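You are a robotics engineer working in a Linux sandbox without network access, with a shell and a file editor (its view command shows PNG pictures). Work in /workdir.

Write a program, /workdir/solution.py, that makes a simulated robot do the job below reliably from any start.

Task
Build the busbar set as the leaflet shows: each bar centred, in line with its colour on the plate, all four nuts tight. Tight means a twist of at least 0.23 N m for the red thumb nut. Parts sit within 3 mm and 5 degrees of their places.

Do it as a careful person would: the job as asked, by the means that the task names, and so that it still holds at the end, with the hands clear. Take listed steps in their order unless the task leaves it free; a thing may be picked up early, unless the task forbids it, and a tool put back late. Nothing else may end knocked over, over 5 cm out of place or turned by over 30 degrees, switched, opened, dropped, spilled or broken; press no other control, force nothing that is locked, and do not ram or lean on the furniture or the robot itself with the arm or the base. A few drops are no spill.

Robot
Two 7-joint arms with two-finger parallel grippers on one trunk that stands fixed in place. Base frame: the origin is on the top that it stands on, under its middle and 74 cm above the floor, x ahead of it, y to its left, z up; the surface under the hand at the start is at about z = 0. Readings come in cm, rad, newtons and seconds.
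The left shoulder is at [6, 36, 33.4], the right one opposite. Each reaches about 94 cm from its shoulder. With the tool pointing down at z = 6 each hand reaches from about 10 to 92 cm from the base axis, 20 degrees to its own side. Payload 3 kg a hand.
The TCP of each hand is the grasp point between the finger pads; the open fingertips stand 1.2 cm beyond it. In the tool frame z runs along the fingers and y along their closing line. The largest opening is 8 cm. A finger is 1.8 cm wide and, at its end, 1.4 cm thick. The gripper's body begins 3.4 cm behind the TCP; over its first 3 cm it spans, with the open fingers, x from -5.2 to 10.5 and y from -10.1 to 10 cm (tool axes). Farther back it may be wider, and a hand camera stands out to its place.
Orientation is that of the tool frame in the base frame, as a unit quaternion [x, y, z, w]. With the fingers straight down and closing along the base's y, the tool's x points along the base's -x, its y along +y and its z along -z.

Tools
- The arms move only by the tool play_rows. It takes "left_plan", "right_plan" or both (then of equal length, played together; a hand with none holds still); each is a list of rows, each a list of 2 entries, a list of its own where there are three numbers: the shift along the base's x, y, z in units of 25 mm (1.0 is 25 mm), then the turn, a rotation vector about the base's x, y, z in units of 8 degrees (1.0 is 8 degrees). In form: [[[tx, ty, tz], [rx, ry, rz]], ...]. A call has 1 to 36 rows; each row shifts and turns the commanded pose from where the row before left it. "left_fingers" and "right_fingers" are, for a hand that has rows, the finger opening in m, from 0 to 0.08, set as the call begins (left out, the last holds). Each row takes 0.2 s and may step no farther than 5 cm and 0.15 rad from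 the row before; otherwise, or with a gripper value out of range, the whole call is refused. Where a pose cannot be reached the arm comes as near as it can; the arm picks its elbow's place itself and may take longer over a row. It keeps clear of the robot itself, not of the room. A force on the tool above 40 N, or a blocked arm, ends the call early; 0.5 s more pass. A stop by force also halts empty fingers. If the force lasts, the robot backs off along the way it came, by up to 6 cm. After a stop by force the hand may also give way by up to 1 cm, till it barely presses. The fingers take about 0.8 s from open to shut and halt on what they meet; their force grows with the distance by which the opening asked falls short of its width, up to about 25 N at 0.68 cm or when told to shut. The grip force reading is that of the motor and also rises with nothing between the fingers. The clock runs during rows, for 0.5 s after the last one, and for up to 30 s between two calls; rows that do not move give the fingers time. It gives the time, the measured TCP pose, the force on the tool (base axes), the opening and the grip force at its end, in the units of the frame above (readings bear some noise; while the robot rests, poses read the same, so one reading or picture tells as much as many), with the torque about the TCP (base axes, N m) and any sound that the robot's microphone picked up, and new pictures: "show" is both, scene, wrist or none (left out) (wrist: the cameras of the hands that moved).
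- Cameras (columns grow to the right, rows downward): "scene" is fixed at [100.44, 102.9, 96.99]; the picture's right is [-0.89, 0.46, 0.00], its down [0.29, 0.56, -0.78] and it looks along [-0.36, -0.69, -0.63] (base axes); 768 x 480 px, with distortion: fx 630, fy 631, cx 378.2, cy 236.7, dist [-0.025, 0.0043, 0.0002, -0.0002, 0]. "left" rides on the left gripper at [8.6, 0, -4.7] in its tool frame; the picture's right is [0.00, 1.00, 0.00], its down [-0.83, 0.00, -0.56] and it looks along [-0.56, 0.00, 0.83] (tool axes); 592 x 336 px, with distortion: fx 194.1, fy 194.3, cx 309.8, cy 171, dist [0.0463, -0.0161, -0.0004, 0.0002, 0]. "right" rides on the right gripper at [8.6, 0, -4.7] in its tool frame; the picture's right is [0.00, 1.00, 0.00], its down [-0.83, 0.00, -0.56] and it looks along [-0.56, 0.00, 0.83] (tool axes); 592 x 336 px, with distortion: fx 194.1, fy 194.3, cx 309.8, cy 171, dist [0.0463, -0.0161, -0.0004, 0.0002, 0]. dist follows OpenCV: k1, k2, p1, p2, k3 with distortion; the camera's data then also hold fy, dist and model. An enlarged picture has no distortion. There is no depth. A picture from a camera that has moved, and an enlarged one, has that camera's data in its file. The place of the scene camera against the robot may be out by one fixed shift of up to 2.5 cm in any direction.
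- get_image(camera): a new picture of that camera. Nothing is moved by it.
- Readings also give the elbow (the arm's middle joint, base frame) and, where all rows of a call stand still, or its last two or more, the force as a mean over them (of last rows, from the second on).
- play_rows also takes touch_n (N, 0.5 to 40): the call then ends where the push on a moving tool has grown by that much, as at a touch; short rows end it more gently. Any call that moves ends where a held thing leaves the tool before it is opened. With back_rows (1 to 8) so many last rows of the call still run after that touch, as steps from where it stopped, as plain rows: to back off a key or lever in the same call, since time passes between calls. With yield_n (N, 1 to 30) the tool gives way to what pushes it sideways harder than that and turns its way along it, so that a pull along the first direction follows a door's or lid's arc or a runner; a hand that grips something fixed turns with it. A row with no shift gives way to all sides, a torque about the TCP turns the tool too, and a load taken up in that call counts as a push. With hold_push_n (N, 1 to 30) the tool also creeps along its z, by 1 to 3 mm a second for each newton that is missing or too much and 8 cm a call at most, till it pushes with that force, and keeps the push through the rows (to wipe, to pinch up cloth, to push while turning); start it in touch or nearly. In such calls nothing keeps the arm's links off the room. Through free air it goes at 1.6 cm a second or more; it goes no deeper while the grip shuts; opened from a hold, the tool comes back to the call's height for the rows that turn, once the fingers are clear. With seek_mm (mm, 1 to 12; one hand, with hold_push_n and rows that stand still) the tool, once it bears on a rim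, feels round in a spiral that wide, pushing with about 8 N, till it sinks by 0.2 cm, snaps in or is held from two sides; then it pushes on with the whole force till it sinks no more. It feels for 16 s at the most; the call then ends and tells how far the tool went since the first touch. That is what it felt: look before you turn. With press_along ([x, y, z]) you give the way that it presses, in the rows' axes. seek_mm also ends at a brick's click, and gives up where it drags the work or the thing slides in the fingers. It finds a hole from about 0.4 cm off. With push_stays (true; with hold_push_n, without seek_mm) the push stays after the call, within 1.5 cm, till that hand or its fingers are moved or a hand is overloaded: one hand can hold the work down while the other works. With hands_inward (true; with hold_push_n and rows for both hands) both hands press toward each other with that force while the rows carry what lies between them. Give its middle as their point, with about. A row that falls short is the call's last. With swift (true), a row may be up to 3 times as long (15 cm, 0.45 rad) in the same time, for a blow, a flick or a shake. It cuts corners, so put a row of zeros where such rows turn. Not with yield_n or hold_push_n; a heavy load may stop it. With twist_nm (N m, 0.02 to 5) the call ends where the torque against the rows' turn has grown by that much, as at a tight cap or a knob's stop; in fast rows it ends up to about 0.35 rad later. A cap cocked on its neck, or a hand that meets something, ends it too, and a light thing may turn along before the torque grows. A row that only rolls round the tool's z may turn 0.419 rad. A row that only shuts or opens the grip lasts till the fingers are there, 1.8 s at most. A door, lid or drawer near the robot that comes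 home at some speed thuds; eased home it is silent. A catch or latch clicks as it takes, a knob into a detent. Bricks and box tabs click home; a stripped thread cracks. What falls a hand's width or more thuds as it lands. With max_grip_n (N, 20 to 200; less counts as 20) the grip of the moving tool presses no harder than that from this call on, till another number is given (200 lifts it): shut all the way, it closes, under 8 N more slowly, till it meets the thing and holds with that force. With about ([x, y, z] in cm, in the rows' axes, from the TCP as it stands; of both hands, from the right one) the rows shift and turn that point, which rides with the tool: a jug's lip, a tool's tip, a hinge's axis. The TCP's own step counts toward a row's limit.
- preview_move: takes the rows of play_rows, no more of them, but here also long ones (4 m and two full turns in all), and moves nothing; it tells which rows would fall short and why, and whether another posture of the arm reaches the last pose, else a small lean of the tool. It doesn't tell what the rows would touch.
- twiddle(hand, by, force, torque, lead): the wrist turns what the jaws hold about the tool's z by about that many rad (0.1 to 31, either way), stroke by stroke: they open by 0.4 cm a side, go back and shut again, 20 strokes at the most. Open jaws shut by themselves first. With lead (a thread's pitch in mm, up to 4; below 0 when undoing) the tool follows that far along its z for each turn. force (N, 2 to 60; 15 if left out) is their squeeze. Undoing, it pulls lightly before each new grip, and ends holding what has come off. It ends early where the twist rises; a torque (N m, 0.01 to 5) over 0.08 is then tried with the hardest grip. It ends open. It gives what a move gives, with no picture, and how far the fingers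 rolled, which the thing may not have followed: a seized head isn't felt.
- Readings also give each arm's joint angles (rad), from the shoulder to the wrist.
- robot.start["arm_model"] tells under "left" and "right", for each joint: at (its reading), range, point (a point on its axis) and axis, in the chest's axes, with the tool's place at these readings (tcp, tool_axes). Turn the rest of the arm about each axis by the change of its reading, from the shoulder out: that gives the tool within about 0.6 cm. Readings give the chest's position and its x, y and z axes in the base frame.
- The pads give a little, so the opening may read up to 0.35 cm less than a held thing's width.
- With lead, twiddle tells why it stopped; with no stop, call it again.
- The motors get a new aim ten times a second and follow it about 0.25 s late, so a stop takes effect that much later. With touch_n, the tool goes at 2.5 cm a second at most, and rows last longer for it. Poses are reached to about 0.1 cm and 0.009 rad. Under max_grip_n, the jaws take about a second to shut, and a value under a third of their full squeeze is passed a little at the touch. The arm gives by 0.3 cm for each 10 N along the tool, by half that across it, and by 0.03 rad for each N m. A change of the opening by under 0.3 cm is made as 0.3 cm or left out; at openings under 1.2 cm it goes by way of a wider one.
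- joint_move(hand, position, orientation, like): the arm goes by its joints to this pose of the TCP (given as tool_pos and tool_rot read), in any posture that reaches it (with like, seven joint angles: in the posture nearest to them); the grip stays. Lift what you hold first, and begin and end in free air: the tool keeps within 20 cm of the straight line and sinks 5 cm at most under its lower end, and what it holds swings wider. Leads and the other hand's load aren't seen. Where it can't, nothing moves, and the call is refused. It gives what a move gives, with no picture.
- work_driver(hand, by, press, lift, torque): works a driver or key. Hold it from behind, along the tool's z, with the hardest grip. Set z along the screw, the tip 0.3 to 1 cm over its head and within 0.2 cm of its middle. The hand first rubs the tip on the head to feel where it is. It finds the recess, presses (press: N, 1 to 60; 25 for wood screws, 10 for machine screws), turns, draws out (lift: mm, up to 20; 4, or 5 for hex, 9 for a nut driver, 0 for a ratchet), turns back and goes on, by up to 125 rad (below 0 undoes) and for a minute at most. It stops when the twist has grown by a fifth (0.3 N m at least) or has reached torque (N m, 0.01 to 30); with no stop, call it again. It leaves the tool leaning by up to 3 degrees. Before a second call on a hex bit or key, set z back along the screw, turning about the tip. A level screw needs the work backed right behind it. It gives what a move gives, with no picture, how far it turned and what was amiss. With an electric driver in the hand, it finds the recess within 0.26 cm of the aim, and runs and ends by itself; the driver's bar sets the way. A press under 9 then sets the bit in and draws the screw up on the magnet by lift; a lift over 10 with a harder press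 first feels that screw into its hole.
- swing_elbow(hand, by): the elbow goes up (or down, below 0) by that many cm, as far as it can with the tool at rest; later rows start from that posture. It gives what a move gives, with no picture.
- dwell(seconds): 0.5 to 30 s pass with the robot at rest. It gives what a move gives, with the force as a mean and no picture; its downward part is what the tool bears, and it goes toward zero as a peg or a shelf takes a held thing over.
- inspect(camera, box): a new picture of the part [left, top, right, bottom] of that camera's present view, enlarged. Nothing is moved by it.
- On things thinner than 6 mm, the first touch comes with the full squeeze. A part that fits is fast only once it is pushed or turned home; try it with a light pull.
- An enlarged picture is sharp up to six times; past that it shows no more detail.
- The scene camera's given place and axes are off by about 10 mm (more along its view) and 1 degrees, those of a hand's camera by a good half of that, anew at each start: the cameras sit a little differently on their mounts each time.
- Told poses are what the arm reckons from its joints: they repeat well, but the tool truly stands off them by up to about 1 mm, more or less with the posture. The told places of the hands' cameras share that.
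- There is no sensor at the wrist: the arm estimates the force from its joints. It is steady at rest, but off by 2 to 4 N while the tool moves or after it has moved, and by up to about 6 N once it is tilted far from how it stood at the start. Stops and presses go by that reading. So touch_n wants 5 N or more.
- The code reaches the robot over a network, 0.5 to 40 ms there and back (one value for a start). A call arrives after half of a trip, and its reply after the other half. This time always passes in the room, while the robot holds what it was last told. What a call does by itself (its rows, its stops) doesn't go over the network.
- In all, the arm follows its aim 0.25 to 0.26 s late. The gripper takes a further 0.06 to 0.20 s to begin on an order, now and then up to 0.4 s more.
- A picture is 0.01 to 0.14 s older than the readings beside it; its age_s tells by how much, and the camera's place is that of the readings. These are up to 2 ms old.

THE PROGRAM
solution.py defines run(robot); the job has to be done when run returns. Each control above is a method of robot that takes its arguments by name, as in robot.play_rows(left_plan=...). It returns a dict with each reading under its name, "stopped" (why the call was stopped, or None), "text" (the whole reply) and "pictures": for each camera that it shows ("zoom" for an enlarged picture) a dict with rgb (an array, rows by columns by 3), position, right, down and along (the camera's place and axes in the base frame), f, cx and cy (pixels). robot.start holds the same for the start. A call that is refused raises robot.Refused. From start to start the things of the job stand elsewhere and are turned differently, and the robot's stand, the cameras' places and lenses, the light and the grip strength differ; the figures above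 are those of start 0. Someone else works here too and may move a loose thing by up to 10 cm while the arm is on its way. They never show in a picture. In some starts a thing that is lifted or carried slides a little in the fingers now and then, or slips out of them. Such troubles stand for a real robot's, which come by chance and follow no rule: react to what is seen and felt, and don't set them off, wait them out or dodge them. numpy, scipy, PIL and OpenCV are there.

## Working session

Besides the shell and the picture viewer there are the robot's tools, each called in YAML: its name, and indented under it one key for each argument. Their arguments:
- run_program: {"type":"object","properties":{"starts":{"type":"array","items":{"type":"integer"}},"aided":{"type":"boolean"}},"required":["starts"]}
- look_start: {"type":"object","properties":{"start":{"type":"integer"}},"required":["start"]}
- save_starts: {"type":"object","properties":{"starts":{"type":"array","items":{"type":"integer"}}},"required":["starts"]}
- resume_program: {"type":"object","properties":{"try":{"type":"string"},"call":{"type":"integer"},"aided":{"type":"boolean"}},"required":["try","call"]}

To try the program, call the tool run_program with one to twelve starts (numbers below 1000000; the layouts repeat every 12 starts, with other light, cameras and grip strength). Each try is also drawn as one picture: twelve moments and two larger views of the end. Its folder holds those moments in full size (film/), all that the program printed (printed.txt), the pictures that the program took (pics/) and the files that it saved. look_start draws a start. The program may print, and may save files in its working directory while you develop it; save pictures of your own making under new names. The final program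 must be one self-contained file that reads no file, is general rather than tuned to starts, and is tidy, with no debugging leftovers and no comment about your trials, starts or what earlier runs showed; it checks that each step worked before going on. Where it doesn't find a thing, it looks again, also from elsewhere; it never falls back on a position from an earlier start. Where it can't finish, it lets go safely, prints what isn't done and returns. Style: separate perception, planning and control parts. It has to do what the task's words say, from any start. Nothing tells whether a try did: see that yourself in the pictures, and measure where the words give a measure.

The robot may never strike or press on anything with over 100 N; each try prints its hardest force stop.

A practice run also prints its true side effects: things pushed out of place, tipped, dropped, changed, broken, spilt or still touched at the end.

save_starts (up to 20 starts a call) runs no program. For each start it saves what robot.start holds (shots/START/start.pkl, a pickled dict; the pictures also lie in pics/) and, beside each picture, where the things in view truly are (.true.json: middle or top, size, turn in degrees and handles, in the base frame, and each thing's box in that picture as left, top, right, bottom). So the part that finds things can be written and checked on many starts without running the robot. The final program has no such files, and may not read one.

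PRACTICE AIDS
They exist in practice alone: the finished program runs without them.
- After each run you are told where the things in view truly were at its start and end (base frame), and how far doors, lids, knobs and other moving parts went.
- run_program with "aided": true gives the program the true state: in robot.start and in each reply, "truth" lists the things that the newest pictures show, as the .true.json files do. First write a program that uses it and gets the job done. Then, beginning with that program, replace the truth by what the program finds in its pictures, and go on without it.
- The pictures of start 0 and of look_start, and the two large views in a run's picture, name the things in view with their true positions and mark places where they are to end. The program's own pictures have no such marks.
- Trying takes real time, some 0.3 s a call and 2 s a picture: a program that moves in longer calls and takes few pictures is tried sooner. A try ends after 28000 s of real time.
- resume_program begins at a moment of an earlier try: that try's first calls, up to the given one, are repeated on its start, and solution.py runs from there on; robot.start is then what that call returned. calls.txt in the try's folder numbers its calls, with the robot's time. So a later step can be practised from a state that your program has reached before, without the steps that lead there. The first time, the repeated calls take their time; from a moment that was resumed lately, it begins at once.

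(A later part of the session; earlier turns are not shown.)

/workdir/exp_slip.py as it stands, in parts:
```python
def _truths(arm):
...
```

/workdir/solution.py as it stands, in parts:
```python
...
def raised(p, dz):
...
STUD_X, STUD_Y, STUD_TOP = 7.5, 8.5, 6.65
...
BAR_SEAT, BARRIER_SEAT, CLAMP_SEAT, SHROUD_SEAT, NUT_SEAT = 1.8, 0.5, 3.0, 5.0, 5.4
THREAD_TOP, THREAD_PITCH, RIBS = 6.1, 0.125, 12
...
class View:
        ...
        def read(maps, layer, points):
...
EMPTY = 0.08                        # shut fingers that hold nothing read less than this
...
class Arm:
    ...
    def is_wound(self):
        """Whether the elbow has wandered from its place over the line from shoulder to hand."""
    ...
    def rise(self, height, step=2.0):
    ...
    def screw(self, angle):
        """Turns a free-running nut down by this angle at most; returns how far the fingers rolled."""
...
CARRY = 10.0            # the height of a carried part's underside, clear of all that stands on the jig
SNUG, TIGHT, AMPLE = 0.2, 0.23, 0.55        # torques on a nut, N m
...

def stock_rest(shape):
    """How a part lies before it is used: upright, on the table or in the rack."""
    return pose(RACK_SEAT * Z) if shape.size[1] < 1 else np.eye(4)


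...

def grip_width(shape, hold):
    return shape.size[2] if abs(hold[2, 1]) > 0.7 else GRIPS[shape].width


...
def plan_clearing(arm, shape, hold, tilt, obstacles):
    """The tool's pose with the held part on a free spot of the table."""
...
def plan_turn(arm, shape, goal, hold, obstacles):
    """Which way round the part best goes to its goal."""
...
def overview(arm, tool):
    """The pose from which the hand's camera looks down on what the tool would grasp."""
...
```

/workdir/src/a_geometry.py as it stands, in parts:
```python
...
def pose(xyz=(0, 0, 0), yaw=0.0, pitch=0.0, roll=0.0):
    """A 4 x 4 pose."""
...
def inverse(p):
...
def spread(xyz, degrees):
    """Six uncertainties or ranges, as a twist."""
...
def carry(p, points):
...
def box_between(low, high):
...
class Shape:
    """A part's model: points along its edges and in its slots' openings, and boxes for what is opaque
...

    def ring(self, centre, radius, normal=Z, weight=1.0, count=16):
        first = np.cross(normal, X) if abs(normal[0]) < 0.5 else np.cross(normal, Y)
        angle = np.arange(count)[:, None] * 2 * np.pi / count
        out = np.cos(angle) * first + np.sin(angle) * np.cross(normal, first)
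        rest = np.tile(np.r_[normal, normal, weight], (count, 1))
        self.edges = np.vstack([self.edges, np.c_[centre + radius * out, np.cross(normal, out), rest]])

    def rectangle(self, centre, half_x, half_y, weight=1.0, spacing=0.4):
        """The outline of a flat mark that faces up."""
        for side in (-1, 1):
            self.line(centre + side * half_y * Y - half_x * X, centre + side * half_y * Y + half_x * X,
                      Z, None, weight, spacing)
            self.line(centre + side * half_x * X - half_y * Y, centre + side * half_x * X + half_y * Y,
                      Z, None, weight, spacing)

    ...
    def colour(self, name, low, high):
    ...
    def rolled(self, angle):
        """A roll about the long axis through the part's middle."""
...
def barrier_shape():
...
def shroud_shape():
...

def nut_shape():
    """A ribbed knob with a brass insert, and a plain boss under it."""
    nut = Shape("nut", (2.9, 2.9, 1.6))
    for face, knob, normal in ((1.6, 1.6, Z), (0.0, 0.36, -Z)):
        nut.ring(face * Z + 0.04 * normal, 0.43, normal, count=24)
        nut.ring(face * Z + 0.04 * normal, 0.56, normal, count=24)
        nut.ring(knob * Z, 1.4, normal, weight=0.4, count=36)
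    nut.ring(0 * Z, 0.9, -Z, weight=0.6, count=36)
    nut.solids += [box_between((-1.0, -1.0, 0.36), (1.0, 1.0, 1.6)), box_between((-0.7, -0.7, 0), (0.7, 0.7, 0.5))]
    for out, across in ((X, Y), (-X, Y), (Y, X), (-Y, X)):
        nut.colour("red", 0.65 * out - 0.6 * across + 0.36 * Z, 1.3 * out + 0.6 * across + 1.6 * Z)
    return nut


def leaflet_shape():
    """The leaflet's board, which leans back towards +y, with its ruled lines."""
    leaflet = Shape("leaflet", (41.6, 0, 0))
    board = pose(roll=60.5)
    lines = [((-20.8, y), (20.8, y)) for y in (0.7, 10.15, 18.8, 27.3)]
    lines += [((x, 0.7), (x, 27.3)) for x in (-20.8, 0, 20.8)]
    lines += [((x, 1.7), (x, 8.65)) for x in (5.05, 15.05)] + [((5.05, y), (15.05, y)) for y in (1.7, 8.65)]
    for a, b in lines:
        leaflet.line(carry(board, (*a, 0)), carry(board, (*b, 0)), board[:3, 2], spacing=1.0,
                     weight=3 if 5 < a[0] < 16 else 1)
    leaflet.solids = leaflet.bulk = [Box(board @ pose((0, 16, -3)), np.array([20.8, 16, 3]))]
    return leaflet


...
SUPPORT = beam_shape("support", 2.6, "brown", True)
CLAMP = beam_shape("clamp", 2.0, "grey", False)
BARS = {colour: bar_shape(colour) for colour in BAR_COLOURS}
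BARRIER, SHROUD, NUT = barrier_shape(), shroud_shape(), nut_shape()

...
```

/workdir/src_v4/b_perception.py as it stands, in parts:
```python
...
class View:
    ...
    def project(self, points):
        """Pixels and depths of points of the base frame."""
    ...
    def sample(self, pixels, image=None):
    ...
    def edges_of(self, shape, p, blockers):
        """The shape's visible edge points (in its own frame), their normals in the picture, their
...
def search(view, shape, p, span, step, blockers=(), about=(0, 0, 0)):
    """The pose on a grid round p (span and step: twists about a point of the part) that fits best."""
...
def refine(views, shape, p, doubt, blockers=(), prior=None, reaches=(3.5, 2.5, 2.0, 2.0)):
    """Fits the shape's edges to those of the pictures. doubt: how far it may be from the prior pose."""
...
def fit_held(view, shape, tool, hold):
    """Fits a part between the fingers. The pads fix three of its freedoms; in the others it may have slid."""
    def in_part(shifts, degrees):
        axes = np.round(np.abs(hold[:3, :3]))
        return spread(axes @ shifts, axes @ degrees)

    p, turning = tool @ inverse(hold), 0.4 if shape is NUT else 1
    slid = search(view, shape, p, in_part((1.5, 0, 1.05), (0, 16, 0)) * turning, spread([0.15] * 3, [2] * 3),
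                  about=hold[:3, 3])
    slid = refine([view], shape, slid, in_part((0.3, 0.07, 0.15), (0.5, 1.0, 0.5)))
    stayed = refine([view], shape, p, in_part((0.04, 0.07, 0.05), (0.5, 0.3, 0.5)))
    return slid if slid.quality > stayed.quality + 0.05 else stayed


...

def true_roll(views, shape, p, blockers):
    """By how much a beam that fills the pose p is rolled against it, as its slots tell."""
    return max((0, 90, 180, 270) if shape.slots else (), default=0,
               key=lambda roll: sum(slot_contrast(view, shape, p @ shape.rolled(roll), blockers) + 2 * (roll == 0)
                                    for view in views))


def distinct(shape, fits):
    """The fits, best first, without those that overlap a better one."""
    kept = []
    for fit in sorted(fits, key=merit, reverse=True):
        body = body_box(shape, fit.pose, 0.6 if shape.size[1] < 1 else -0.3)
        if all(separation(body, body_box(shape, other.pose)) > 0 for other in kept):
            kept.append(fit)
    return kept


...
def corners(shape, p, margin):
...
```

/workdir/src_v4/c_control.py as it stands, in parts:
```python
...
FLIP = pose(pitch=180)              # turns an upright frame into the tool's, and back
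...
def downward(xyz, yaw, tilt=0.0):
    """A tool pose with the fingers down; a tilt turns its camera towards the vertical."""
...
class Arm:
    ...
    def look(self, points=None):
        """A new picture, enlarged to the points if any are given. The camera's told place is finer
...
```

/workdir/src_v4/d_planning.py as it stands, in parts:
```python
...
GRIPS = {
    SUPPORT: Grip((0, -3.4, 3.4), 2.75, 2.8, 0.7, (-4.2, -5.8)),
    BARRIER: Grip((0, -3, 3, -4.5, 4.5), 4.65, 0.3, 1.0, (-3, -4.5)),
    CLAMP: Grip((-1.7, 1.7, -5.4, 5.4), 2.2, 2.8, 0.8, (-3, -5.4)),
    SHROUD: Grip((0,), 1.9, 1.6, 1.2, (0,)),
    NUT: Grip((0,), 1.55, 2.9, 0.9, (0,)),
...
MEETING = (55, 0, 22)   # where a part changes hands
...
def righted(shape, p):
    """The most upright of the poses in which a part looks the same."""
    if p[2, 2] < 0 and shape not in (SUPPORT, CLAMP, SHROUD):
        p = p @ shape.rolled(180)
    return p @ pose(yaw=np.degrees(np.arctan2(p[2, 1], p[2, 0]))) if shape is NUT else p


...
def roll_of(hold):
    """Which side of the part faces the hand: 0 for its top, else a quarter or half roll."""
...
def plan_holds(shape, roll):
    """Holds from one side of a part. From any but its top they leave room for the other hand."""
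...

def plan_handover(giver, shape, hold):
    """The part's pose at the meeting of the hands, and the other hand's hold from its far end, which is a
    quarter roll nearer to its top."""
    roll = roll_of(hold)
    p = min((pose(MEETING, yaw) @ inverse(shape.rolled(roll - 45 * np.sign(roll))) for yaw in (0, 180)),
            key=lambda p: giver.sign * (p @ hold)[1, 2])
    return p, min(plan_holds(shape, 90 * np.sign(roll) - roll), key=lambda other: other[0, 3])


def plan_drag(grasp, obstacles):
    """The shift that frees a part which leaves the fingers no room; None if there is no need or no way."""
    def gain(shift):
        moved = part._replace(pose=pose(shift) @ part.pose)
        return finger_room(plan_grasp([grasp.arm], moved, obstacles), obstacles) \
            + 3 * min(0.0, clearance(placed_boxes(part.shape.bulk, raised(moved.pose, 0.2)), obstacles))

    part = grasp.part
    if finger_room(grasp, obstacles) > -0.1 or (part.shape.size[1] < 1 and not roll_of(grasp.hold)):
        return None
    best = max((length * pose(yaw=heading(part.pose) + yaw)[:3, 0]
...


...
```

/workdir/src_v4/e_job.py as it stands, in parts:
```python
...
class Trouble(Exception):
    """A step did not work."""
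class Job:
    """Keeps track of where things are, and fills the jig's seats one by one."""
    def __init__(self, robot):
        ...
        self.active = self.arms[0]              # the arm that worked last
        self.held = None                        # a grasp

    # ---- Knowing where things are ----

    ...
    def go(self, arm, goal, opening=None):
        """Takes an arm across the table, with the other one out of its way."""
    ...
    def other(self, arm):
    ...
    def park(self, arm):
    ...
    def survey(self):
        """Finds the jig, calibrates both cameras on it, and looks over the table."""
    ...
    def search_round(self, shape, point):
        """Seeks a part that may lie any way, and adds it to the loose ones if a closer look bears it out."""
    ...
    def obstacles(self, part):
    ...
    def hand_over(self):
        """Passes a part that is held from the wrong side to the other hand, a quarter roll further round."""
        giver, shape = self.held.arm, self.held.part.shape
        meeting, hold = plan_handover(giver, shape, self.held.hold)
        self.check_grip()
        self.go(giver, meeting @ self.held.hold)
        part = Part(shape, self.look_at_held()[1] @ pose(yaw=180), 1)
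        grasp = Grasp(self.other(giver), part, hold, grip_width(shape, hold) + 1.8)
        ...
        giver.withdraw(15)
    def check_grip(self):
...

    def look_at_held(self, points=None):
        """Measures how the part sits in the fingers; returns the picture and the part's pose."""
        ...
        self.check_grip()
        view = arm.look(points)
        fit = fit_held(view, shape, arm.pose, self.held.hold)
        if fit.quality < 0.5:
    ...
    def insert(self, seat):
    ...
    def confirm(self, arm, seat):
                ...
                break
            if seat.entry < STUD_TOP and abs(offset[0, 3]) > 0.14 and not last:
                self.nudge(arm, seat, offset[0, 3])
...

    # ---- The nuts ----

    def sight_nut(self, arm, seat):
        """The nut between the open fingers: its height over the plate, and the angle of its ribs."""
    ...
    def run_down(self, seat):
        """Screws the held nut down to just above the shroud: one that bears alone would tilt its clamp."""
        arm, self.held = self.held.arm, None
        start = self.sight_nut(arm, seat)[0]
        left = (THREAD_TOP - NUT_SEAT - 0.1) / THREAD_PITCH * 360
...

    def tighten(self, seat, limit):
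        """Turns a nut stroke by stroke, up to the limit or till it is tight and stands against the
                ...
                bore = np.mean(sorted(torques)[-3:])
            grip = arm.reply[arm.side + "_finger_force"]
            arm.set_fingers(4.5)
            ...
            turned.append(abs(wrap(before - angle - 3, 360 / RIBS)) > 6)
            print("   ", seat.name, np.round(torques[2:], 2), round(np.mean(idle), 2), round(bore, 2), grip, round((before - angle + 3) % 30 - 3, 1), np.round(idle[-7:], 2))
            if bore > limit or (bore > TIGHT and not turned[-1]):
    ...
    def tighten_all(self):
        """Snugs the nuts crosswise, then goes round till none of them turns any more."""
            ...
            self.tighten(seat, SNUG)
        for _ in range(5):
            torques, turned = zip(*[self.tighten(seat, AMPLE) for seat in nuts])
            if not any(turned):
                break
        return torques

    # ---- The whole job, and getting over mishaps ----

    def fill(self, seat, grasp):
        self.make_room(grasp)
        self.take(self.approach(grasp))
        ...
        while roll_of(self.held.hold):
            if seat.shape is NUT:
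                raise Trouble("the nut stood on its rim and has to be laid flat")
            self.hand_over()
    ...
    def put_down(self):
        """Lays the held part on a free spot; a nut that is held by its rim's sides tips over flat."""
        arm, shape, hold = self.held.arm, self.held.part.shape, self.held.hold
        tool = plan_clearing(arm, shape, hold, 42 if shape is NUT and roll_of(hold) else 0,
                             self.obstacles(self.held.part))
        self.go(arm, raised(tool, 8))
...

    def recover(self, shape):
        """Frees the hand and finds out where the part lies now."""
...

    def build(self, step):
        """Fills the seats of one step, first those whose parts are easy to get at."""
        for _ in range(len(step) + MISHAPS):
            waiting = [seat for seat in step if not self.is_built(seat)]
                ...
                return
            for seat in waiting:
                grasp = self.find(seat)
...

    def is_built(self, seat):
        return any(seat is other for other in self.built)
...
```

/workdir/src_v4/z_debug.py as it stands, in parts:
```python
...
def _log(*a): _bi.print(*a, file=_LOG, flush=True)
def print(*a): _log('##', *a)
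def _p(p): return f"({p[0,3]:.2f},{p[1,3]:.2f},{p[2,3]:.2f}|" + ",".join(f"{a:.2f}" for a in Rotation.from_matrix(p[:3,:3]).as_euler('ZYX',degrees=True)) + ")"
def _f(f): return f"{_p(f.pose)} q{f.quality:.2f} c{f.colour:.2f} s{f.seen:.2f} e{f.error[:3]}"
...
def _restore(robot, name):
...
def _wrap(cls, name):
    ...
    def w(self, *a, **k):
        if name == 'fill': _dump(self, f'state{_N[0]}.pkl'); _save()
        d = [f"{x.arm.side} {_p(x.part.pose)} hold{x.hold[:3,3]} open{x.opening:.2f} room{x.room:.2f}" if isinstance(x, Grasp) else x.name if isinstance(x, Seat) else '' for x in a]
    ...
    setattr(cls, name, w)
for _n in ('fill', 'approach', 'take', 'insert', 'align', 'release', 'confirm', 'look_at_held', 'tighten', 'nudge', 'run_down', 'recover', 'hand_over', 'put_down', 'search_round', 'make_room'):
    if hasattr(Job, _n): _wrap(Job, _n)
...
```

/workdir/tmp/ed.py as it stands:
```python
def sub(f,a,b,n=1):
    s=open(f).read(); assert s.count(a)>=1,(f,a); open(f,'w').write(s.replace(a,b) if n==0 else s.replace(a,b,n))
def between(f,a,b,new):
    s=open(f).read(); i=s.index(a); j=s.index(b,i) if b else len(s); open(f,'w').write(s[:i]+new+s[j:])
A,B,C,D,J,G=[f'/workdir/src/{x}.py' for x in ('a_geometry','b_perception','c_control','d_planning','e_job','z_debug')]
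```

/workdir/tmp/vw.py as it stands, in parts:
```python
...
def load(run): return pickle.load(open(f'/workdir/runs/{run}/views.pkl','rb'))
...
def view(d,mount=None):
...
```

```bash
cd /workdir && cat > tmp/e1.py <<'E'
from ed import *
between(A,'def nut_shape():','def leaflet_shape():','''def boss_shape(name="boss"):
    """The plain boss on which a nut stands."""
    boss = Shape(name, (2.9, 2.9, 1.6))
    boss.ring(0 * Z, 0.9, -Z, weight=0.6, count=36)
    boss.solids.append(box_between((-0.7, -0.7, 0), (0.7, 0.7, 0.5)))
    return boss


def nut_shape():
    """A ribbed knob with a brass insert, on its boss."""
    nut = boss_shape("nut")
    for face, knob, normal in ((1.6, 1.6, Z), (0.0, 0.36, -Z)):
        nut.ring(face * Z + 0.04 * normal, 0.43, normal, count=24)
        nut.ring(face * Z + 0.04 * normal, 0.56, normal, count=24)
        nut.ring(knob * Z, 1.4, normal, weight=0.4, count=36)
    nut.solids.append(box_between((-1.0, -1.0, 0.36), (1.0, 1.0, 1.6)))
    for out, across in ((X, Y), (-X, Y), (Y, X), (-Y, X)):
        nut.colour("red", 0.65 * out - 0.6 * across + 0.36 * Z, 1.3 * out + 0.6 * across + 1.6 * Z)
    return nut


''')
sub(A,'BARRIER, SHROUD, NUT = barrier_shape(), shroud_shape(), nut_shape()','BARRIER, SHROUD, NUT, BOSS = barrier_shape(), shroud_shape(), nut_shape(), boss_shape()')
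E
cd tmp && python3 e1.py && cd .. && cat > tmp/ud.py <<'E'
import sys; sys.path.insert(0,'/workdir/tmp')
from vw import *
from multiprocessing import Pool
def one(d):
    D=load(d.split('/')[-1]); out=[]
    for n,x in enumerate(D):
        if x['by'] not in('aim','approach') or x['f']<300 or not x['fits'] or x['fits'][0]['shape']!='nut': continue
        v=view(x); p=x['fits'][0]['pose']; ps=np.array([p,p@NUT.rolled(180)])
        q=[refine([v],BOSS,a,spread([.05]*3,[1]*3)) for a in ps]
        out.append(f"{n}:{q[1].quality:.2f}")
    return d[-8:]+' '+' '.join(out)
print('\n'.join(Pool(2).map(one,sorted(glob.glob('/workdir/runs/036_*')+glob.glob('/workdir/runs/029_*')+glob.glob('/workdir/runs/035_*')))))
E
python3 tmp/ud.py
```

```text
_start12 82:0.33 89:0.06 95:0.17 102:0.22
_start13 83:0.06 89:0.08 95:0.53 97:0.33 99:0.08 105:0.06
_start15 
_start16 87:0.08 93:0.22 100:0.28 106:0.14
_start17 81:0.33 87:0.33 94:0.31 101:0.22
_start18 83:0.08 89:0.31 96:0.28 102:0.08
_start19 82:0.14 88:0.28 95:0.44 101:0.14
_start21 84:0.00 90:0.36 96:0.28 102:0.06
5_start3 16:0.17
5_start5 16:0.03
5_start8 16:0.08 24:0.28 31:0.25
6_start3 27:0.25 35:0.86 41:0.22 49:0.83 58:0.19 65:0.22 73:0.86 84:0.86 92:0.89
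6_start5 26:0.06 34:0.00 40:0.42 48:1.00 54:0.36 62:0.89 68:0.03 76:0.00
```

```bash
cd /workdir && cat > tmp/ud.py <<'E'
import sys; sys.path.insert(0,'/workdir/tmp')
from vw import *
from multiprocessing import Pool
def boss_contrast(view,p):
    points,normals,_,_=view.edges_of(BOSS,p,[])
    px=view.project(carry(p,points))[0]
    prof=view.sample(px[:,None]+np.arange(-4,5)[:,None]*normals[:,None])
    sl=np.linalg.norm(np.diff(prof,axis=1),axis=2)
    return np.tanh((sl.max(1)-np.median(sl,1))/(3*view.noise)).mean()
def one(d):
    D=load(d.split('/')[-1]); out=[]
    for n,x in enumerate(D):
        if x['by'] not in('aim','approach') or x['f']<300 or not x['fits'] or x['fits'][0]['shape']!='nut': continue
        v=view(x); p=x['fits'][0]['pose']; ps=np.array([p,p@NUT.rolled(180)])
        out.append(f"{n}:{boss_contrast(v,ps[1]):.2f}({x['fits'][0]['q']:.1f})")
    return d[-8:]+' '+' '.join(out)
print('\n'.join(Pool(2).map(one,sorted(glob.glob('/workdir/runs/036_*')+glob.glob('/workdir/runs/029_*')+glob.glob('/workdir/runs/035_*')))))
E
python3 tmp/ud.py
```

```text
_start12 82:0.33(0.9) 89:0.29(0.9) 95:0.31(0.9) 102:0.37(0.9)
_start13 83:0.27(0.9) 89:0.27(0.9) 95:0.67(0.3) 97:0.61(0.4) 99:0.27(0.9) 105:0.26(0.9)
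_start15 
_start16 87:0.24(0.9) 93:0.36(0.9) 100:0.36(0.9) 106:0.35(0.9)
_start17 81:0.39(0.9) 87:0.36(0.9) 94:0.35(0.9) 101:0.30(0.9)
_start18 83:0.29(0.9) 89:0.43(0.9) 96:0.41(0.9) 102:0.30(0.9)
_start19 82:0.28(0.9) 88:0.41(0.9) 95:0.37(0.9) 101:0.30(0.9)
_start21 84:0.18(0.9) 90:0.35(0.9) 96:0.35(0.9) 102:0.21(0.9)
5_start3 16:0.35(1.0)
5_start5 16:0.22(0.9)
5_start8 16:0.30(0.9) 24:0.35(0.9) 31:0.34(0.9)
6_start3 27:0.38(1.0) 35:0.96(0.8) 41:0.30(0.9) 49:0.98(0.8) 58:0.28(0.9) 65:0.40(0.9) 73:0.88(0.9) 84:0.96(0.9) 92:0.99(0.8)
6_start5 26:0.21(0.9) 34:0.19(0.9) 40:0.44(0.9) 48:0.99(0.8) 54:0.40(0.9) 62:0.96(0.9) 68:0.20(0.9) 76:0.23(0.9)
```

```bash
cd /workdir && cat > tmp/e1.py <<'E'
from ed import *
between(B,'def true_roll(','def distinct(','''def boss_contrast(view, shape, p, blockers):
    """How much a picture shows of a nut's boss where the pose p has it."""
    points, normals, _, _ = view.edges_of(BOSS, p, blockers)
    if len(points) == 0:
        return 0.0
    across = view.project(carry(p, points))[0][:, None] + np.arange(-4, 5)[:, None] * normals[:, None]
    slope = np.linalg.norm(np.diff(view.sample(across), axis=1), axis=2)
    return (np.tanh((slope.max(1) - np.median(slope, 1)) / (3 * view.noise)) - 0.65).sum()


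def true_roll(views, shape, p, blockers):
    """By how much a part that fills the pose p is rolled against it, as its slots or its boss tell."""
    rolls, contrast = ((0, 180), boss_contrast) if shape is NUT else ((0, 90, 180, 270), slot_contrast)
    return max(rolls if shape.slots or shape is NUT else (), default=0,
               key=lambda roll: sum(contrast(view, shape, p @ shape.rolled(roll), blockers) + 2 * (roll == 0)
                                    for view in views))


''')
sub(D,"if p[2, 2] < 0 and shape not in (SUPPORT, CLAMP, SHROUD):","if p[2, 2] < 0 and shape.size[1] < 1:")
between(D,'def plan_handover(','def plan_drag(','''def plan_handover(giver, shape, hold):
    """The part's pose at the meeting of the hands, and the other hand's hold with the part's ends swapped.

    A long part is taken by its far end, a quarter roll nearer to its top. For a nut that is upside down
    the hands meet face to face, with their fingers crossed.
    """
    if shape is NUT:
        p = pose(MEETING, roll=-90 * giver.sign) @ downward((0, 0, 0), -45 * giver.sign) @ inverse(hold)
        holds = [downward(GRIPS[NUT].height * Z, yaw) for yaw in (0, 180)]
        return p, max(holds, key=lambda other: (p @ pose(yaw=180) @ other)[2, 0])
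    roll = roll_of(hold)
    p = min((pose(MEETING, yaw) @ inverse(shape.rolled(roll - 45 * np.sign(roll))) for yaw in (0, 180)),
            key=lambda p: giver.sign * (p @ hold)[1, 2])
    return p, min(plan_holds(shape, 90 * np.sign(roll) - roll), key=lambda other: other[0, 3])


''')
sub(J,'''    def look_at_held(self, points=None):''','''    def look_at_held(self):''')
sub(J,'''        view = arm.look(points)
        fit = fit_held''','''        view = arm.look(corners(shape, arm.pose @ inverse(self.held.hold), 1.5) if shape is NUT else None)
        fit = fit_held''')
sub(J,'"""Passes a part that is held from the wrong side to the other hand, a quarter roll further round."""','"""Passes a part that is held from the wrong side to the other hand."""')
E
cd tmp && python3 e1.py && cd .. && python3 tmp/hn.py; grep -n "=====" runs/036_start3/log.txt runs/036_start5/log.txt | cut -c1-150
```

```text
(10, 4, 4)
[[-0.03  1.51 -0.08  0.86]
 [-0.    1.35 -6.55  0.57]
 [ 0.    1.35 -7.67  0.61]
 [-0.2   1.5  -1.46  0.7 ]]
[[ 0.01  1.6   0.01  0.96]
 [ 0.65  1.6  -1.57  0.89]
 [ 0.46  1.59  7.89  0.91]
 [ 0.16  1.69 10.67  0.98]]
runs/036_start3/log.txt:148:===== fill call 34 real 64 right support left (67.26,0.02,-0.02|-83.84,-0.04,0.10) hold[0.   0.   2.75] open4.10 room0.30
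runs/036_start3/log.txt:197:===== fill call 53 real 91 left support right (60.95,0.39,-0.03|84.63,-0.02,0.07) hold[0.   0.   2.75] open4.10 room0.30
runs/036_start3/log.txt:305:===== fill call 105 real 166 nut 1 left (61.95,4.87,0.02|-62.03,-0.00,-0.00) hold[0.   0.   1.55] open4.20 room0.30
runs/036_start3/log.txt:401:===== fill call 154 real 271 nut 2 right (62.27,-4.91,-0.09|51.53,0.00,0.00) hold[0.   0.   1.55] open4.20 room0.30
runs/036_start3/log.txt:460:===== fill call 178 real 301 nut 2 right (67.17,-16.15,-0.01|60.00,0.03,0.01) hold[0.   0.   1.55] open4.20 room0.30
runs/036_start3/log.txt:547:===== fill call 227 real 415 nut 3 left (61.98,2.08,-0.05|-99.58,-0.00,0.01) hold[0.   0.   1.55] open4.20 room0.30
runs/036_start3/log.txt:652:===== fill call 286 real 536 nut 4 left (61.81,6.26,-0.01|-64.13,-3.52,-2.04) hold[0.   0.   1.55] open4.20 room0.30
runs/036_start5/log.txt:168:===== fill call 34 real 63 right support right (65.70,-2.98,-0.04|80.23,0.02,0.00) hold[0.   0.   2.75] open4.10 room0.30
runs/036_start5/log.txt:213:===== fill call 51 real 89 left support right (59.25,-2.09,-0.03|92.55,-0.03,0.05) hold[0.   0.   2.75] open4.10 room-0.03
runs/036_start5/log.txt:309:===== fill call 99 real 162 nut 1 left (62.10,8.15,-0.07|-6.44,0.00,0.01) hold[0.   0.   1.55] open4.20 room0.30
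runs/036_start5/log.txt:406:===== fill call 148 real 284 nut 2 right (61.58,-1.85,-0.07|3.23,0.04,-0.00) hold[0.   0.   1.55] open4.20 room0.30
runs/036_start5/log.txt:501:===== fill call 197 real 400 nut 3 right (61.87,-3.08,-0.10|17.72,-0.00,0.00) hold[0.   0.   1.55] open4.20 room0.30
runs/036_start5/log.txt:590:===== fill call 246 real 520 nut 4 left (62.61,9.16,-0.09|-97.61,-0.00,-0.01) hold[0.   0.   1.55] open4.20 room0.30
```

```bash
cd /workdir && cat > tmp/hn.py <<'E'
import sys; sys.path.insert(0,'/workdir/tmp')
from vw import *
from multiprocessing import Pool
UD={'036_start3':(38,53,76,95),'036_start5':(51,65)}
def one(d):
    run=d.split('/')[-1]; D=load(run); out=[]
    for n,x in enumerate(D):
        if x['by']!='sight_nut' or x['opening']>3.2: continue
        v=view(x); r=[]; R=NUT.rolled(180 if n in UD.get(run,()) else 0)
        for h in (downward((0,0,1.55),0),downward((0.35,0,1.55),0),downward((0,0,1.15),0),downward((-.2,0,1.35),0,6),downward((0,0,.95),0,3)):
            f=fit_held(v,NUT,x['tool'],R@h); o=R@inverse(f.pose)@x['tool']@FLIP; r.append("%5.2f %4.2f %4.1f q%.2f"%(o[0,3],o[2,3],np.degrees(o[0,2]),f.quality))
        out.append(f"{run} {n} "+' | '.join(r))
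    return out
print('\n'.join(sum(Pool(2).map(one,sorted(glob.glob('/workdir/runs/036_*'))),[])))
E
python3 tmp/hn.py
```

```text
036_start3 38  0.00 1.59 -0.0 q0.92 | -0.02 1.60 -1.2 q0.84 | -0.04 1.62 -0.1 q0.86 | -0.13 1.67  0.4 q0.89 |  0.01 1.59 -0.8 q0.86
036_start3 53 -0.01 1.58 -0.0 q0.82 | -0.12 1.63 -0.1 q0.84 | -0.11 1.63 -0.2 q0.84 | -0.15 1.65  0.3 q0.83 |  0.01 1.57 -0.9 q0.84
036_start3 62 -0.03 1.51 -0.0 q0.95 |  0.13 1.44 -2.1 q0.88 |  0.12 1.44 -1.7 q0.88 | -0.15 1.57 -0.3 q0.95 |  0.16 1.42 -2.0 q0.88
036_start3 76 -0.01 1.56 -0.0 q0.83 | -0.13 1.63  0.0 q0.83 | -0.01 1.56 -1.3 q0.85 | -0.24 1.70  1.3 q0.81 | -0.01 1.57 -0.8 q0.85
036_start3 95 -0.01 1.58 -0.1 q0.83 | -0.28 1.73  1.4 q0.82 | -0.16 1.66 -0.1 q0.84 | -0.36 1.78  2.4 q0.87 | -0.03 1.59 -0.9 q0.86
036_start5 37 -0.02 1.53 -0.1 q0.96 |  0.04 1.50 -1.6 q0.89 |  0.18 1.43 -2.3 q0.91 | -0.14 1.59  0.2 q0.98 |  0.29 1.39 -3.4 q0.81
036_start5 51 -0.01 1.57 -0.1 q0.79 | -0.02 1.58 -0.9 q0.83 | -0.02 1.58 -0.9 q0.83 | -0.05 1.60 -0.4 q0.83 |  0.03 1.55 -1.5 q0.86
036_start5 65 -0.00 1.60 -0.1 q0.91 |  0.07 1.56 -2.0 q0.84 | -0.00 1.60 -1.4 q0.84 | -0.09 1.65 -0.4 q0.84 |  0.05 1.57 -1.8 q0.86
036_start5 79 -0.01 1.57 -0.1 q0.93 |  0.38 1.40 -5.5 q0.62 |  0.32 1.43 -5.5 q0.66 | -0.04 1.58 -0.9 q0.94 |  0.32 1.42 -3.7 q0.79
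```

```bash
cd /workdir && cat > tmp/e1.py <<'E'
from ed import *
between(A,'    def ring(','    def rectangle(','''    def ring(self, centre, radius, normal=Z, weight=1.0, count=16, wall=False):
        """A circle on a face; with a wall it is the face's rim, which also shows from the side."""
        first = np.cross(normal, X) if abs(normal[0]) < 0.5 else np.cross(normal, Y)
        angle = np.arange(count)[:, None] * 2 * np.pi / count
        out = np.cos(angle) * first + np.sin(angle) * np.cross(normal, first)
        face = np.tile(normal, (count, 1))
        self.edges = np.vstack([self.edges, np.c_[centre + radius * out, np.cross(normal, out), face,
                                                  out if wall else face, np.full(count, weight)]])

''')
sub(A,"nut.ring(knob * Z, 1.4, normal, weight=0.4, count=36)","nut.ring(knob * Z, 1.4, normal, weight=0.4, count=36, wall=True)")
sub(B,"slid = refine([view], shape, slid, in_part((0.3, 0.07, 0.15), (0.5, 1.0, 0.5)))","slid = refine([view], shape, slid, in_part((0.3, 0.07, 0.15), (0.5, 5 if shape is NUT else 1, 0.5)))")
E
cd tmp && python3 e1.py && cd .. && python3 tmp/hn.py
```

```text
036_start3 38 -0.00 1.59 -0.0 q0.90 | -0.13 1.66  0.2 q0.85 | -0.12 1.66  0.1 q0.84 | -0.14 1.67  0.2 q0.85 | -0.06 1.63 -0.1 q0.84
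036_start3 53 -0.01 1.58 -0.0 q0.80 | -0.14 1.65  0.3 q0.84 | -0.13 1.64  0.3 q0.83 | -0.13 1.64  0.2 q0.83 | -0.10 1.62  0.0 q0.83
036_start3 62 -0.03 1.51 -0.1 q0.89 | -0.11 1.55  0.0 q0.93 | -0.12 1.55  0.1 q0.94 | -0.20 1.60  0.6 q0.95 | -0.02 1.50 -0.4 q0.91
036_start3 76 -0.01 1.57 -0.0 q0.82 | -0.15 1.64  0.2 q0.82 | -0.13 1.63 -0.0 q0.83 | -0.17 1.66  0.3 q0.81 | -0.11 1.62 -0.1 q0.83
036_start3 95 -0.01 1.58 -0.1 q0.81 | -0.16 1.66 -0.0 q0.83 | -0.16 1.66 -0.0 q0.83 | -0.18 1.68  0.1 q0.83 | -0.10 1.63 -0.4 q0.85
036_start5 37 -0.03 1.53 -0.1 q0.91 | -0.04 1.54 -0.5 q0.90 | -0.10 1.57 -0.1 q0.95 | -0.14 1.60  0.3 q0.94 | -0.05 1.54 -0.4 q0.91
036_start5 51 -0.01 1.57 -0.1 q0.78 | -0.07 1.61 -0.1 q0.81 | -0.07 1.61 -0.1 q0.81 | -0.07 1.61 -0.2 q0.81 | -0.05 1.59 -0.4 q0.83
036_start5 65 -0.01 1.60 -0.1 q0.92 | -0.11 1.66 -0.1 q0.83 | -0.11 1.66 -0.1 q0.83 | -0.11 1.66 -0.1 q0.82 | -0.09 1.65 -0.3 q0.84
036_start5 79 -0.02 1.57 -0.1 q0.88 | -0.12 1.62 -0.5 q0.92 | -0.11 1.63 -1.9 q0.78 | -0.21 1.68  0.5 q0.96 |  0.01 1.55 -1.2 q0.88
```

```bash
cd /workdir && cat > tmp/e1.py <<'E'
from ed import *
sub(A,"normal, 0.43, normal","normal, 0.435, normal")
sub(A,"normal, 0.56, normal","normal, 0.57, normal")
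sub(A,"knob * Z, 1.4,","knob * Z, 1.415,")
E
cd tmp && python3 e1.py && cd .. && python3 tmp/hn.py
```

```text
036_start3 38 -0.01 1.59 -0.1 q0.88 | -0.18 1.69 -0.2 q0.82 | -0.20 1.70 -0.2 q0.81 | -0.19 1.70 -0.2 q0.82 | -0.12 1.66 -0.6 q0.83
036_start3 53 -0.02 1.58 -0.1 q0.81 | -0.21 1.68  0.1 q0.84 | -0.20 1.68  0.1 q0.84 | -0.22 1.69  0.2 q0.83 | -0.15 1.65 -0.2 q0.84
036_start3 62 -0.18 1.58 -0.3 q0.95 | -0.17 1.58 -0.4 q0.95 | -0.22 1.61 -0.0 q0.96 | -0.28 1.64  0.3 q0.95 | -0.08 1.53 -0.8 q0.90
036_start3 76 -0.02 1.57 -0.1 q0.82 | -0.21 1.68 -0.3 q0.81 | -0.19 1.67 -0.4 q0.81 | -0.23 1.69 -0.1 q0.81 | -0.17 1.65 -0.5 q0.82
036_start3 95 -0.02 1.58 -0.1 q0.79 | -0.24 1.70 -0.3 q0.81 | -0.21 1.69 -0.5 q0.84 | -0.25 1.71 -0.3 q0.81 | -0.17 1.66 -0.7 q0.83
036_start5 37 -0.22 1.63 -0.1 q0.94 | -0.15 1.60 -0.5 q0.93 | -0.19 1.62 -0.3 q0.94 | -0.24 1.65  0.1 q0.94 | -0.16 1.60 -0.5 q0.93
036_start5 51 -0.02 1.58 -0.1 q0.80 | -0.14 1.65 -0.4 q0.82 | -0.14 1.65 -0.4 q0.82 | -0.13 1.64 -0.6 q0.82 | -0.10 1.62 -0.7 q0.83
036_start5 65 -0.01 1.60 -0.1 q0.90 | -0.17 1.69 -0.4 q0.82 | -0.16 1.69 -0.5 q0.83 | -0.16 1.69 -0.5 q0.83 | -0.14 1.68 -0.6 q0.84
036_start5 79 -0.21 1.67 -0.5 q0.94 | -0.18 1.66 -0.7 q0.92 | -0.21 1.67 -0.7 q0.93 | -0.27 1.71  0.2 q0.95 | -0.07 1.60 -1.4 q0.89
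```

```bash
cd /workdir && cat > tmp/e1.py <<'E'
from ed import *
sub(A,"normal, 0.435, normal","normal, 0.425, normal")
sub(A,"normal, 0.57, normal","normal, 0.555, normal")
sub(A,"knob * Z, 1.415,","knob * Z, 1.38,")
sub(A,"0 * Z, 0.9, -Z","0 * Z, 0.89, -Z")
E
cd tmp && python3 e1.py && cd .. && python3 tmp/hn.py; python3 tmp/ud.py | tail -2
```

```text
036_start3 38  0.00 1.59  0.0 q0.87 | -0.04 1.62  0.2 q0.84 | -0.04 1.62  0.3 q0.84 | -0.03 1.61  0.3 q0.84 | -0.02 1.61  0.1 q0.85
036_start3 53 -0.00 1.57  0.0 q0.84 | -0.05 1.60  0.3 q0.83 | -0.05 1.60  0.4 q0.81 | -0.05 1.60  0.3 q0.83 | -0.02 1.58  0.1 q0.83
036_start3 62 -0.02 1.50 -0.0 q0.93 |  0.00 1.49 -0.0 q0.94 | -0.02 1.50  0.1 q0.94 | -0.12 1.55  0.7 q0.94 |  0.04 1.47 -0.3 q0.91
036_start3 76 -0.01 1.56 -0.0 q0.83 | -0.06 1.59  0.2 q0.81 | -0.06 1.59  0.2 q0.82 | -0.06 1.59  0.2 q0.82 | -0.04 1.58  0.1 q0.83
036_start3 95 -0.01 1.57 -0.0 q0.83 | -0.08 1.62  0.2 q0.83 | -0.08 1.62  0.1 q0.82 | -0.07 1.61  0.1 q0.83 | -0.04 1.59 -0.2 q0.85
036_start5 37 -0.02 1.53 -0.0 q0.92 | -0.00 1.52 -0.2 q0.92 |  0.06 1.49 -0.5 q0.90 | -0.07 1.55  0.4 q0.95 | -0.01 1.52 -0.1 q0.92
036_start5 51  0.00 1.57  0.0 q0.81 |  0.02 1.56 -0.1 q0.81 |  0.01 1.57 -0.0 q0.81 |  0.02 1.56 -0.2 q0.82 |  0.03 1.55 -0.3 q0.81
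036_start5 65  0.00 1.60 -0.0 q0.83 | -0.04 1.62  0.0 q0.83 | -0.03 1.62 -0.1 q0.83 | -0.05 1.63  0.0 q0.83 | -0.03 1.62 -0.1 q0.83
036_start5 79 -0.01 1.56 -0.0 q0.92 |  0.02 1.57 -7.2 q0.60 |  0.03 1.56 -7.4 q0.62 | -0.15 1.65  0.7 q0.95 |  0.01 1.55 -0.6 q0.90
6_start3 27:0.36(1.0) 35:0.95(0.8) 41:0.32(0.9) 49:0.98(0.8) 58:0.29(0.9) 65:0.39(0.9) 73:0.89(0.9) 84:0.95(0.9) 92:0.98(0.8)
6_start5 26:0.22(0.9) 34:0.19(0.9) 40:0.40(0.9) 48:0.99(0.8) 54:0.41(0.9) 62:0.96(0.9) 68:0.19(0.9) 76:0.21(0.9)
```

```bash
cd /workdir && cat > tmp/e1.py <<'E'
from ed import *
between(B,"    p, turning = tool @ inverse(hold)","    stayed = refine(",'''    p, small = tool @ inverse(hold), shape is NUT
    span = in_part((0.6, 0, 0.75), (0, 0, 0)) if small else in_part((1.5, 0, 1.05), (0, 16, 0))
    slid = search(view, shape, p, span, spread([0.15] * 3, [2] * 3), about=hold[:3, 3])
    slid = refine([view], shape, slid, in_part((0.3, 0.07, 0.15), (0.5, 5 if small else 1, 0.5)))
''')
E
cd tmp && python3 e1.py && cd .. && python3 tmp/hn.py
```

```text
036_start3 38  0.00 1.59  0.0 q0.87 | -0.04 1.62  0.2 q0.84 | -0.04 1.62  0.2 q0.84 | -0.08 1.64  0.7 q0.86 | -0.08 1.64  0.6 q0.84
036_start3 53 -0.00 1.57  0.0 q0.84 | -0.05 1.60  0.4 q0.82 | -0.08 1.62  0.5 q0.81 | -0.09 1.62  0.8 q0.78 | -0.07 1.61  0.6 q0.80
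036_start3 62 -0.02 1.50 -0.0 q0.93 | -0.12 1.56  0.7 q0.95 | -0.12 1.56  0.7 q0.95 | -0.26 1.63  1.5 q0.91 | -0.18 1.59  1.1 q0.94
036_start3 76 -0.01 1.56 -0.0 q0.83 | -0.07 1.60  0.3 q0.81 | -0.09 1.61  0.3 q0.82 | -0.10 1.62  0.6 q0.78 | -0.09 1.61  0.5 q0.79
036_start3 95 -0.01 1.57 -0.0 q0.83 | -0.08 1.62  0.1 q0.83 | -0.09 1.62  0.2 q0.83 | -0.11 1.64  0.5 q0.81 | -0.09 1.62  0.2 q0.83
036_start5 37 -0.02 1.53 -0.0 q0.92 | -0.00 1.52 -0.1 q0.92 | -0.05 1.54  0.2 q0.95 | -0.15 1.60  1.0 q0.93 | -0.09 1.57  0.6 q0.95
036_start5 51  0.00 1.57  0.0 q0.81 |  0.01 1.57 -0.0 q0.81 |  0.01 1.57 -0.0 q0.81 | -0.06 1.60  0.5 q0.77 | -0.03 1.59  0.3 q0.79
036_start5 65  0.00 1.60 -0.0 q0.83 | -0.04 1.62  0.1 q0.82 | -0.04 1.62  0.1 q0.82 | -0.08 1.65  0.5 q0.80 | -0.04 1.62  0.1 q0.83
036_start5 79 -0.01 1.56 -0.0 q0.92 | -0.12 1.62  0.5 q0.95 | -0.13 1.63  0.6 q0.96 | -0.24 1.70  1.5 q0.93 | -0.15 1.64  0.8 q0.95
```

```bash
cd /workdir && cat > tmp/e1.py <<'E'
from ed import *
sub(J,'''        self.check_grip()
        self.go(giver, meeting @ self.held.hold)
''','''        self.bring(meeting)
''')
sub(J,'''    def look_at_held(self):''','''    def bring(self, goal):
        """Carries the held part to this pose."""
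        self.check_grip()
        arrived = self.go(self.held.arm, goal @ self.held.hold)
        self.check_grip()
        if not arrived:
            raise Trouble(f"the hand was held up on its way with the {self.held.part.shape.name}")

    def look_at_held(self):''')
sub(J,'''        self.check_grip()
        self.go(arm, raised(jig @ place, CARRY - (jig @ place)[2, 3]) @ self.held.hold)
''','''        self.bring(raised(jig @ place, CARRY - (jig @ place)[2, 3]))
''')
sub(J,'''    # ---- The nuts ----
''','''    def review(self):
        """Centres the bars and barriers again, which a mishap may have shifted."""
        arm, hold = self.active, downward((0, 0, 0), 0)
        for seat in [seat for seat in self.built if can_slide(seat)]:
            goal = self.jigs[arm.side] @ seat.pose
            self.go(arm, overview(arm, goal @ plan_turn(arm, seat.shape, goal, hold, []) @ hold))
            try:
                self.confirm(arm, seat)
            except Trouble as trouble:
                self.doubts.append(str(trouble))

    # ---- The nuts ----
''')
sub(J,"if seat.entry < STUD_TOP and abs(offset[0, 3]) > 0.14","if can_slide(seat) and abs(offset[0, 3]) > 0.14")
sub(D,'''def stock_rest(shape):''','''def can_slide(seat):
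    """Whether the part lies in slots, with no stud to keep it from sliding along them."""
    return seat.entry < STUD_TOP


def stock_rest(shape):''')
sub(J,'''        self.held = None                        # a grasp
''','''        self.held = None                        # a grasp
        self.doubts = []                        # what could not be put right
''')
between(J,'''        arm, self.held = self.held.arm, None
        start''','''    def tighten(''','''        arm = self.held.arm
        height = self.sight_nut(arm, seat)[0]
        if height > THREAD_TOP + 0.3:
            raise Trouble(f"{seat.name} has not sunk onto its thread")
        self.held, left = None, (THREAD_TOP - NUT_SEAT - 0.1) / THREAD_PITCH * 360
        for _ in range(8):
            left -= arm.screw(left)
            if left < 60:
                height = self.sight_nut(arm, seat)[0]
                if height < NUT_SEAT + 0.35:
                    break
                left = (height - NUT_SEAT - 0.2) / THREAD_PITCH * 360
        arm.rise(3)
        if arm.is_wound():
            self.park(arm)
        if height > NUT_SEAT + 0.5:
            raise Trouble(f"{seat.name} has not run down its stud")

''')
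sub(J,'''            print("   ", seat.name''','''            DEBUG("   ", seat.name''')
between(J,'''        for _ in range(5):
            torques, turned''','''    # ---- The whole job''','''        for _ in range(5):
            torques, turned = zip(*[self.tighten(seat, AMPLE) for seat in nuts])
            if not any(turned):
                break
        for seat, torque in zip(nuts, torques):
            print(f"{seat.name}: bears {torque:.2f} N m")
            if torque < TIGHT:
                self.doubts.append(f"{seat.name} may not be tight")

''')
sub(J,'''            if seat.shape is NUT:
                raise Trouble("the nut stood''','''            if is_on_rim(self.held):
                raise Trouble("the nut stood''')
sub(J,'''        arm, shape, hold = self.held.arm, self.held.part.shape, self.held.hold
        tool = plan_clearing(arm, shape, hold, 42 if shape is NUT and roll_of(hold) else 0,
                             self.obstacles(self.held.part))''','''        arm, part = self.held.arm, self.held.part
        tool = plan_clearing(arm, part.shape, self.held.hold, 42 * is_on_rim(self.held), self.obstacles(part))''')
sub(D,'''def grip_width(''','''def is_on_rim(grasp):
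    return grasp.part.shape is NUT and abs(roll_of(grasp.hold)) == 90


def grip_width(''')
between(J,'''        for _ in range(len(step) + MISHAPS):''','''            for seat in waiting:''','''        for tries in range(len(step) + MISHAPS):
            waiting = self.unbuilt(step)
            if not waiting:
                return self.review() if tries > len(step) and step[0].shape not in (SHROUD, NUT) else None
''')
between(J,'''    def is_built(''',None,'''    def unbuilt(self, seats):
        return [seat for seat in seats if not any(seat is other for other in self.built)]

    def leave(self):
        """Lets go and takes both hands away from the work."""
        self.let_go()
        for arm in (self.active, self.other(self.active)):
            self.park(arm)


def run(robot):
    job = Job(robot)
    try:
        job.survey()
        for step in job.steps:
            job.build(step)
        job.tighten_all()
        print("Built, but " + "; ".join(job.doubts) if job.doubts else "The busbar set is built.")
    except (Trouble, robot.Refused) as trouble:
        left = [seat.name for step in job.steps for seat in job.unbuilt(step)]
        print(f"Stopped: {trouble}. Not done: {', '.join(left + ['tightening the nuts']) if job.steps else 'all steps'}.")
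    job.leave()
''')
between(J,'''    def recover(''','''    def build(''','''    def let_go(self):
        if self.held and self.held.arm.opening > EMPTY:
            self.put_down()
        self.held = None

    def recover(self, shape):
        """Frees the hand and finds out where the part lies now."""
        self.let_go()
        self.search_round(shape, self.active.pose[:2, 3])

''')
sub(G,"if name == 'fill': _dump","if name in ('fill', 'tighten_all'): _dump")
sub(G,"'make_room'):","'make_room', 'tighten_all', 'review'):")
sub(G,"def print(*a): _log('##', *a)","def print(*a): _log('##', *a)\nDEBUG = print")
E
cd tmp && python3 e1.py && cd .. && cat > build.py <<'E'
import sys,os
parts=['a_geometry','b_perception','c_control','d_planning','e_job']
s=''.join(open(f'src/{f}.py').read() for f in parts)
if len(sys.argv)>1:
    s+=open('src/z_debug.py').read()
    for f in sys.argv[2:]: s+='\n'+open(f).read()
else:
    s=''.join(l for l in s.splitlines(True) if 'DEBUG' not in l)
open('solution.py','w').write(s.rstrip('\n')+'\n'); compile(s,'solution.py','exec'); print(len(s.split('\n')),'lines')
E
sed -i 's/            grip = arm.reply\[arm.side + "_finger_force"\]/&  # DEBUG/' src/e_job.py
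cat > exp.py <<'E'
def _main(robot):
    job=_restore(robot,'/workdir/runs/036_start3/state105.pkl'); job.doubts=[]
    def truth(arm): return [(x['centre'],x['tilt']) for x in _truths(arm) if 'nut' in x['name']]
    seats=job.steps[5]
    job.loose=[p for p in job.loose if np.linalg.norm(p.pose[:2,3]-(61.95,4.87))>1]
    job.search_round(NUT,(62,2))
    job.build([seats[0]]); print('AFTER',truth(job.active))
    job.leave()
    print('end')
MISHAPS=2
Job.run_down=lambda self,seat: (self.held.arm.screw(500), setattr(self,'held',None), self.active.rise(3))
E
python3 build.py debug exp_slip.py exp.py
```

```text
1981 lines
```

resume_program:
  try: "036_start3"
  call: 105
  aided: true

```text
start 3: the program ran to its end; ended at 236 s after 21 calls; force stops 0; side effects: bb nut4 is still touched; picture: runs/037_start3/film.png
truly, at the start (base frame, cm): brown support middle [67.3, -0.1, 1.3], turned -174.0 degrees; grey clamp middle [47.3, 35.2, 1.0], turned 168.0 degrees; brown support middle [61.0, 0.3, 1.3], turned 175.0 degrees; grey clamp middle [36.8, 31.4, 1.0], turned -180.0 degrees; red busbar middle [50.4, -33.4, 1.8], turned 104.0 degrees; yellow busbar middle [58.5, -31.3, 1.8], turned 104.0 degrees; blue busbar middle [46.3, -34.4, 1.8], turned 104.0 degrees; black busbar middle [54.5, -32.3, 1.8], turned 104.0 degrees; phase barrier middle [42.2, -35.4, 3.1], turned 104.0 degrees; phase barrier middle [38.2, -36.5, 3.1], turned 104.0 degrees; phase barrier middle [34.1, -37.5, 3.1], turned 104.0 degrees; clear shroud middle [62.9, 33.3, 1.2], turned 90.0 degrees; red thumb nut middle [67.2, -16.2, 0.8], turned 94.0 degrees; red thumb nut middle [59.2, -12.3, 0.8], turned 85.0 degrees; red thumb nut middle [67.2, 17.7, 0.8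], turned 85.0 degrees; red thumb nut middle [61.6, 15.6, 0.8], turned 79.0 degrees
truly, at the end (base frame, cm): brown support middle [45.1, -5.8, 2.6], turned -94.0 degrees; grey clamp middle [47.3, 35.2, 1.0], turned 168.0 degrees; brown support middle [46.3, 11.2, 2.6], turned -94.0 degrees; grey clamp middle [36.8, 31.4, 1.0], turned -180.0 degrees; red busbar middle [50.4, -33.4, 1.8], turned 104.0 degrees; yellow busbar middle [58.5, -31.3, 1.8], turned 104.0 degrees; blue busbar middle [46.3, -34.4, 1.8], turned 104.0 degrees; black busbar middle [54.5, -32.3, 1.8], turned 104.0 degrees; phase barrier middle [42.2, -35.4, 3.1], turned 104.0 degrees; phase barrier middle [38.2, -36.5, 3.1], turned 104.0 degrees; phase barrier middle [34.1, -37.5, 3.1], turned 104.0 degrees; clear shroud middle [62.9, 33.3, 1.2], turned 90.0 degrees; red thumb nut middle [67.2, -16.2, 0.8], turned 94.0 degrees; red thumb nut middle [59.2, -12.3, 0.8], turned 85.0 degrees; red thumb nut middle [67.2, 17.7, 0.8], turned 85.0 degrees; red thumb nut middle [55.0, -0.4, 22.0], turned -180.0 degrees
", line 985, in play
    if not self.take(self.robot.play_rows(**{self.side + "_plan": rows[first:first + 36]}, **options)):
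                     ~~~~~~~~~~~~~~~~~~~~^^^^^^^^^^^^^^^^^^^^^^^^^^^^^^^^^^^^^^^^^^^^^^^^^^^^^^^^^^^^
  File "solution.py", line 1900, in call
    try: rep = getattr(self._r, n)(**k)
               ~~~~~~~~~~~~~~~~~~~^^^^^
           ~~~~~~~~~~~~^^
Refused: row 2 steps farther than a row can; nothing moved

 real 172
```

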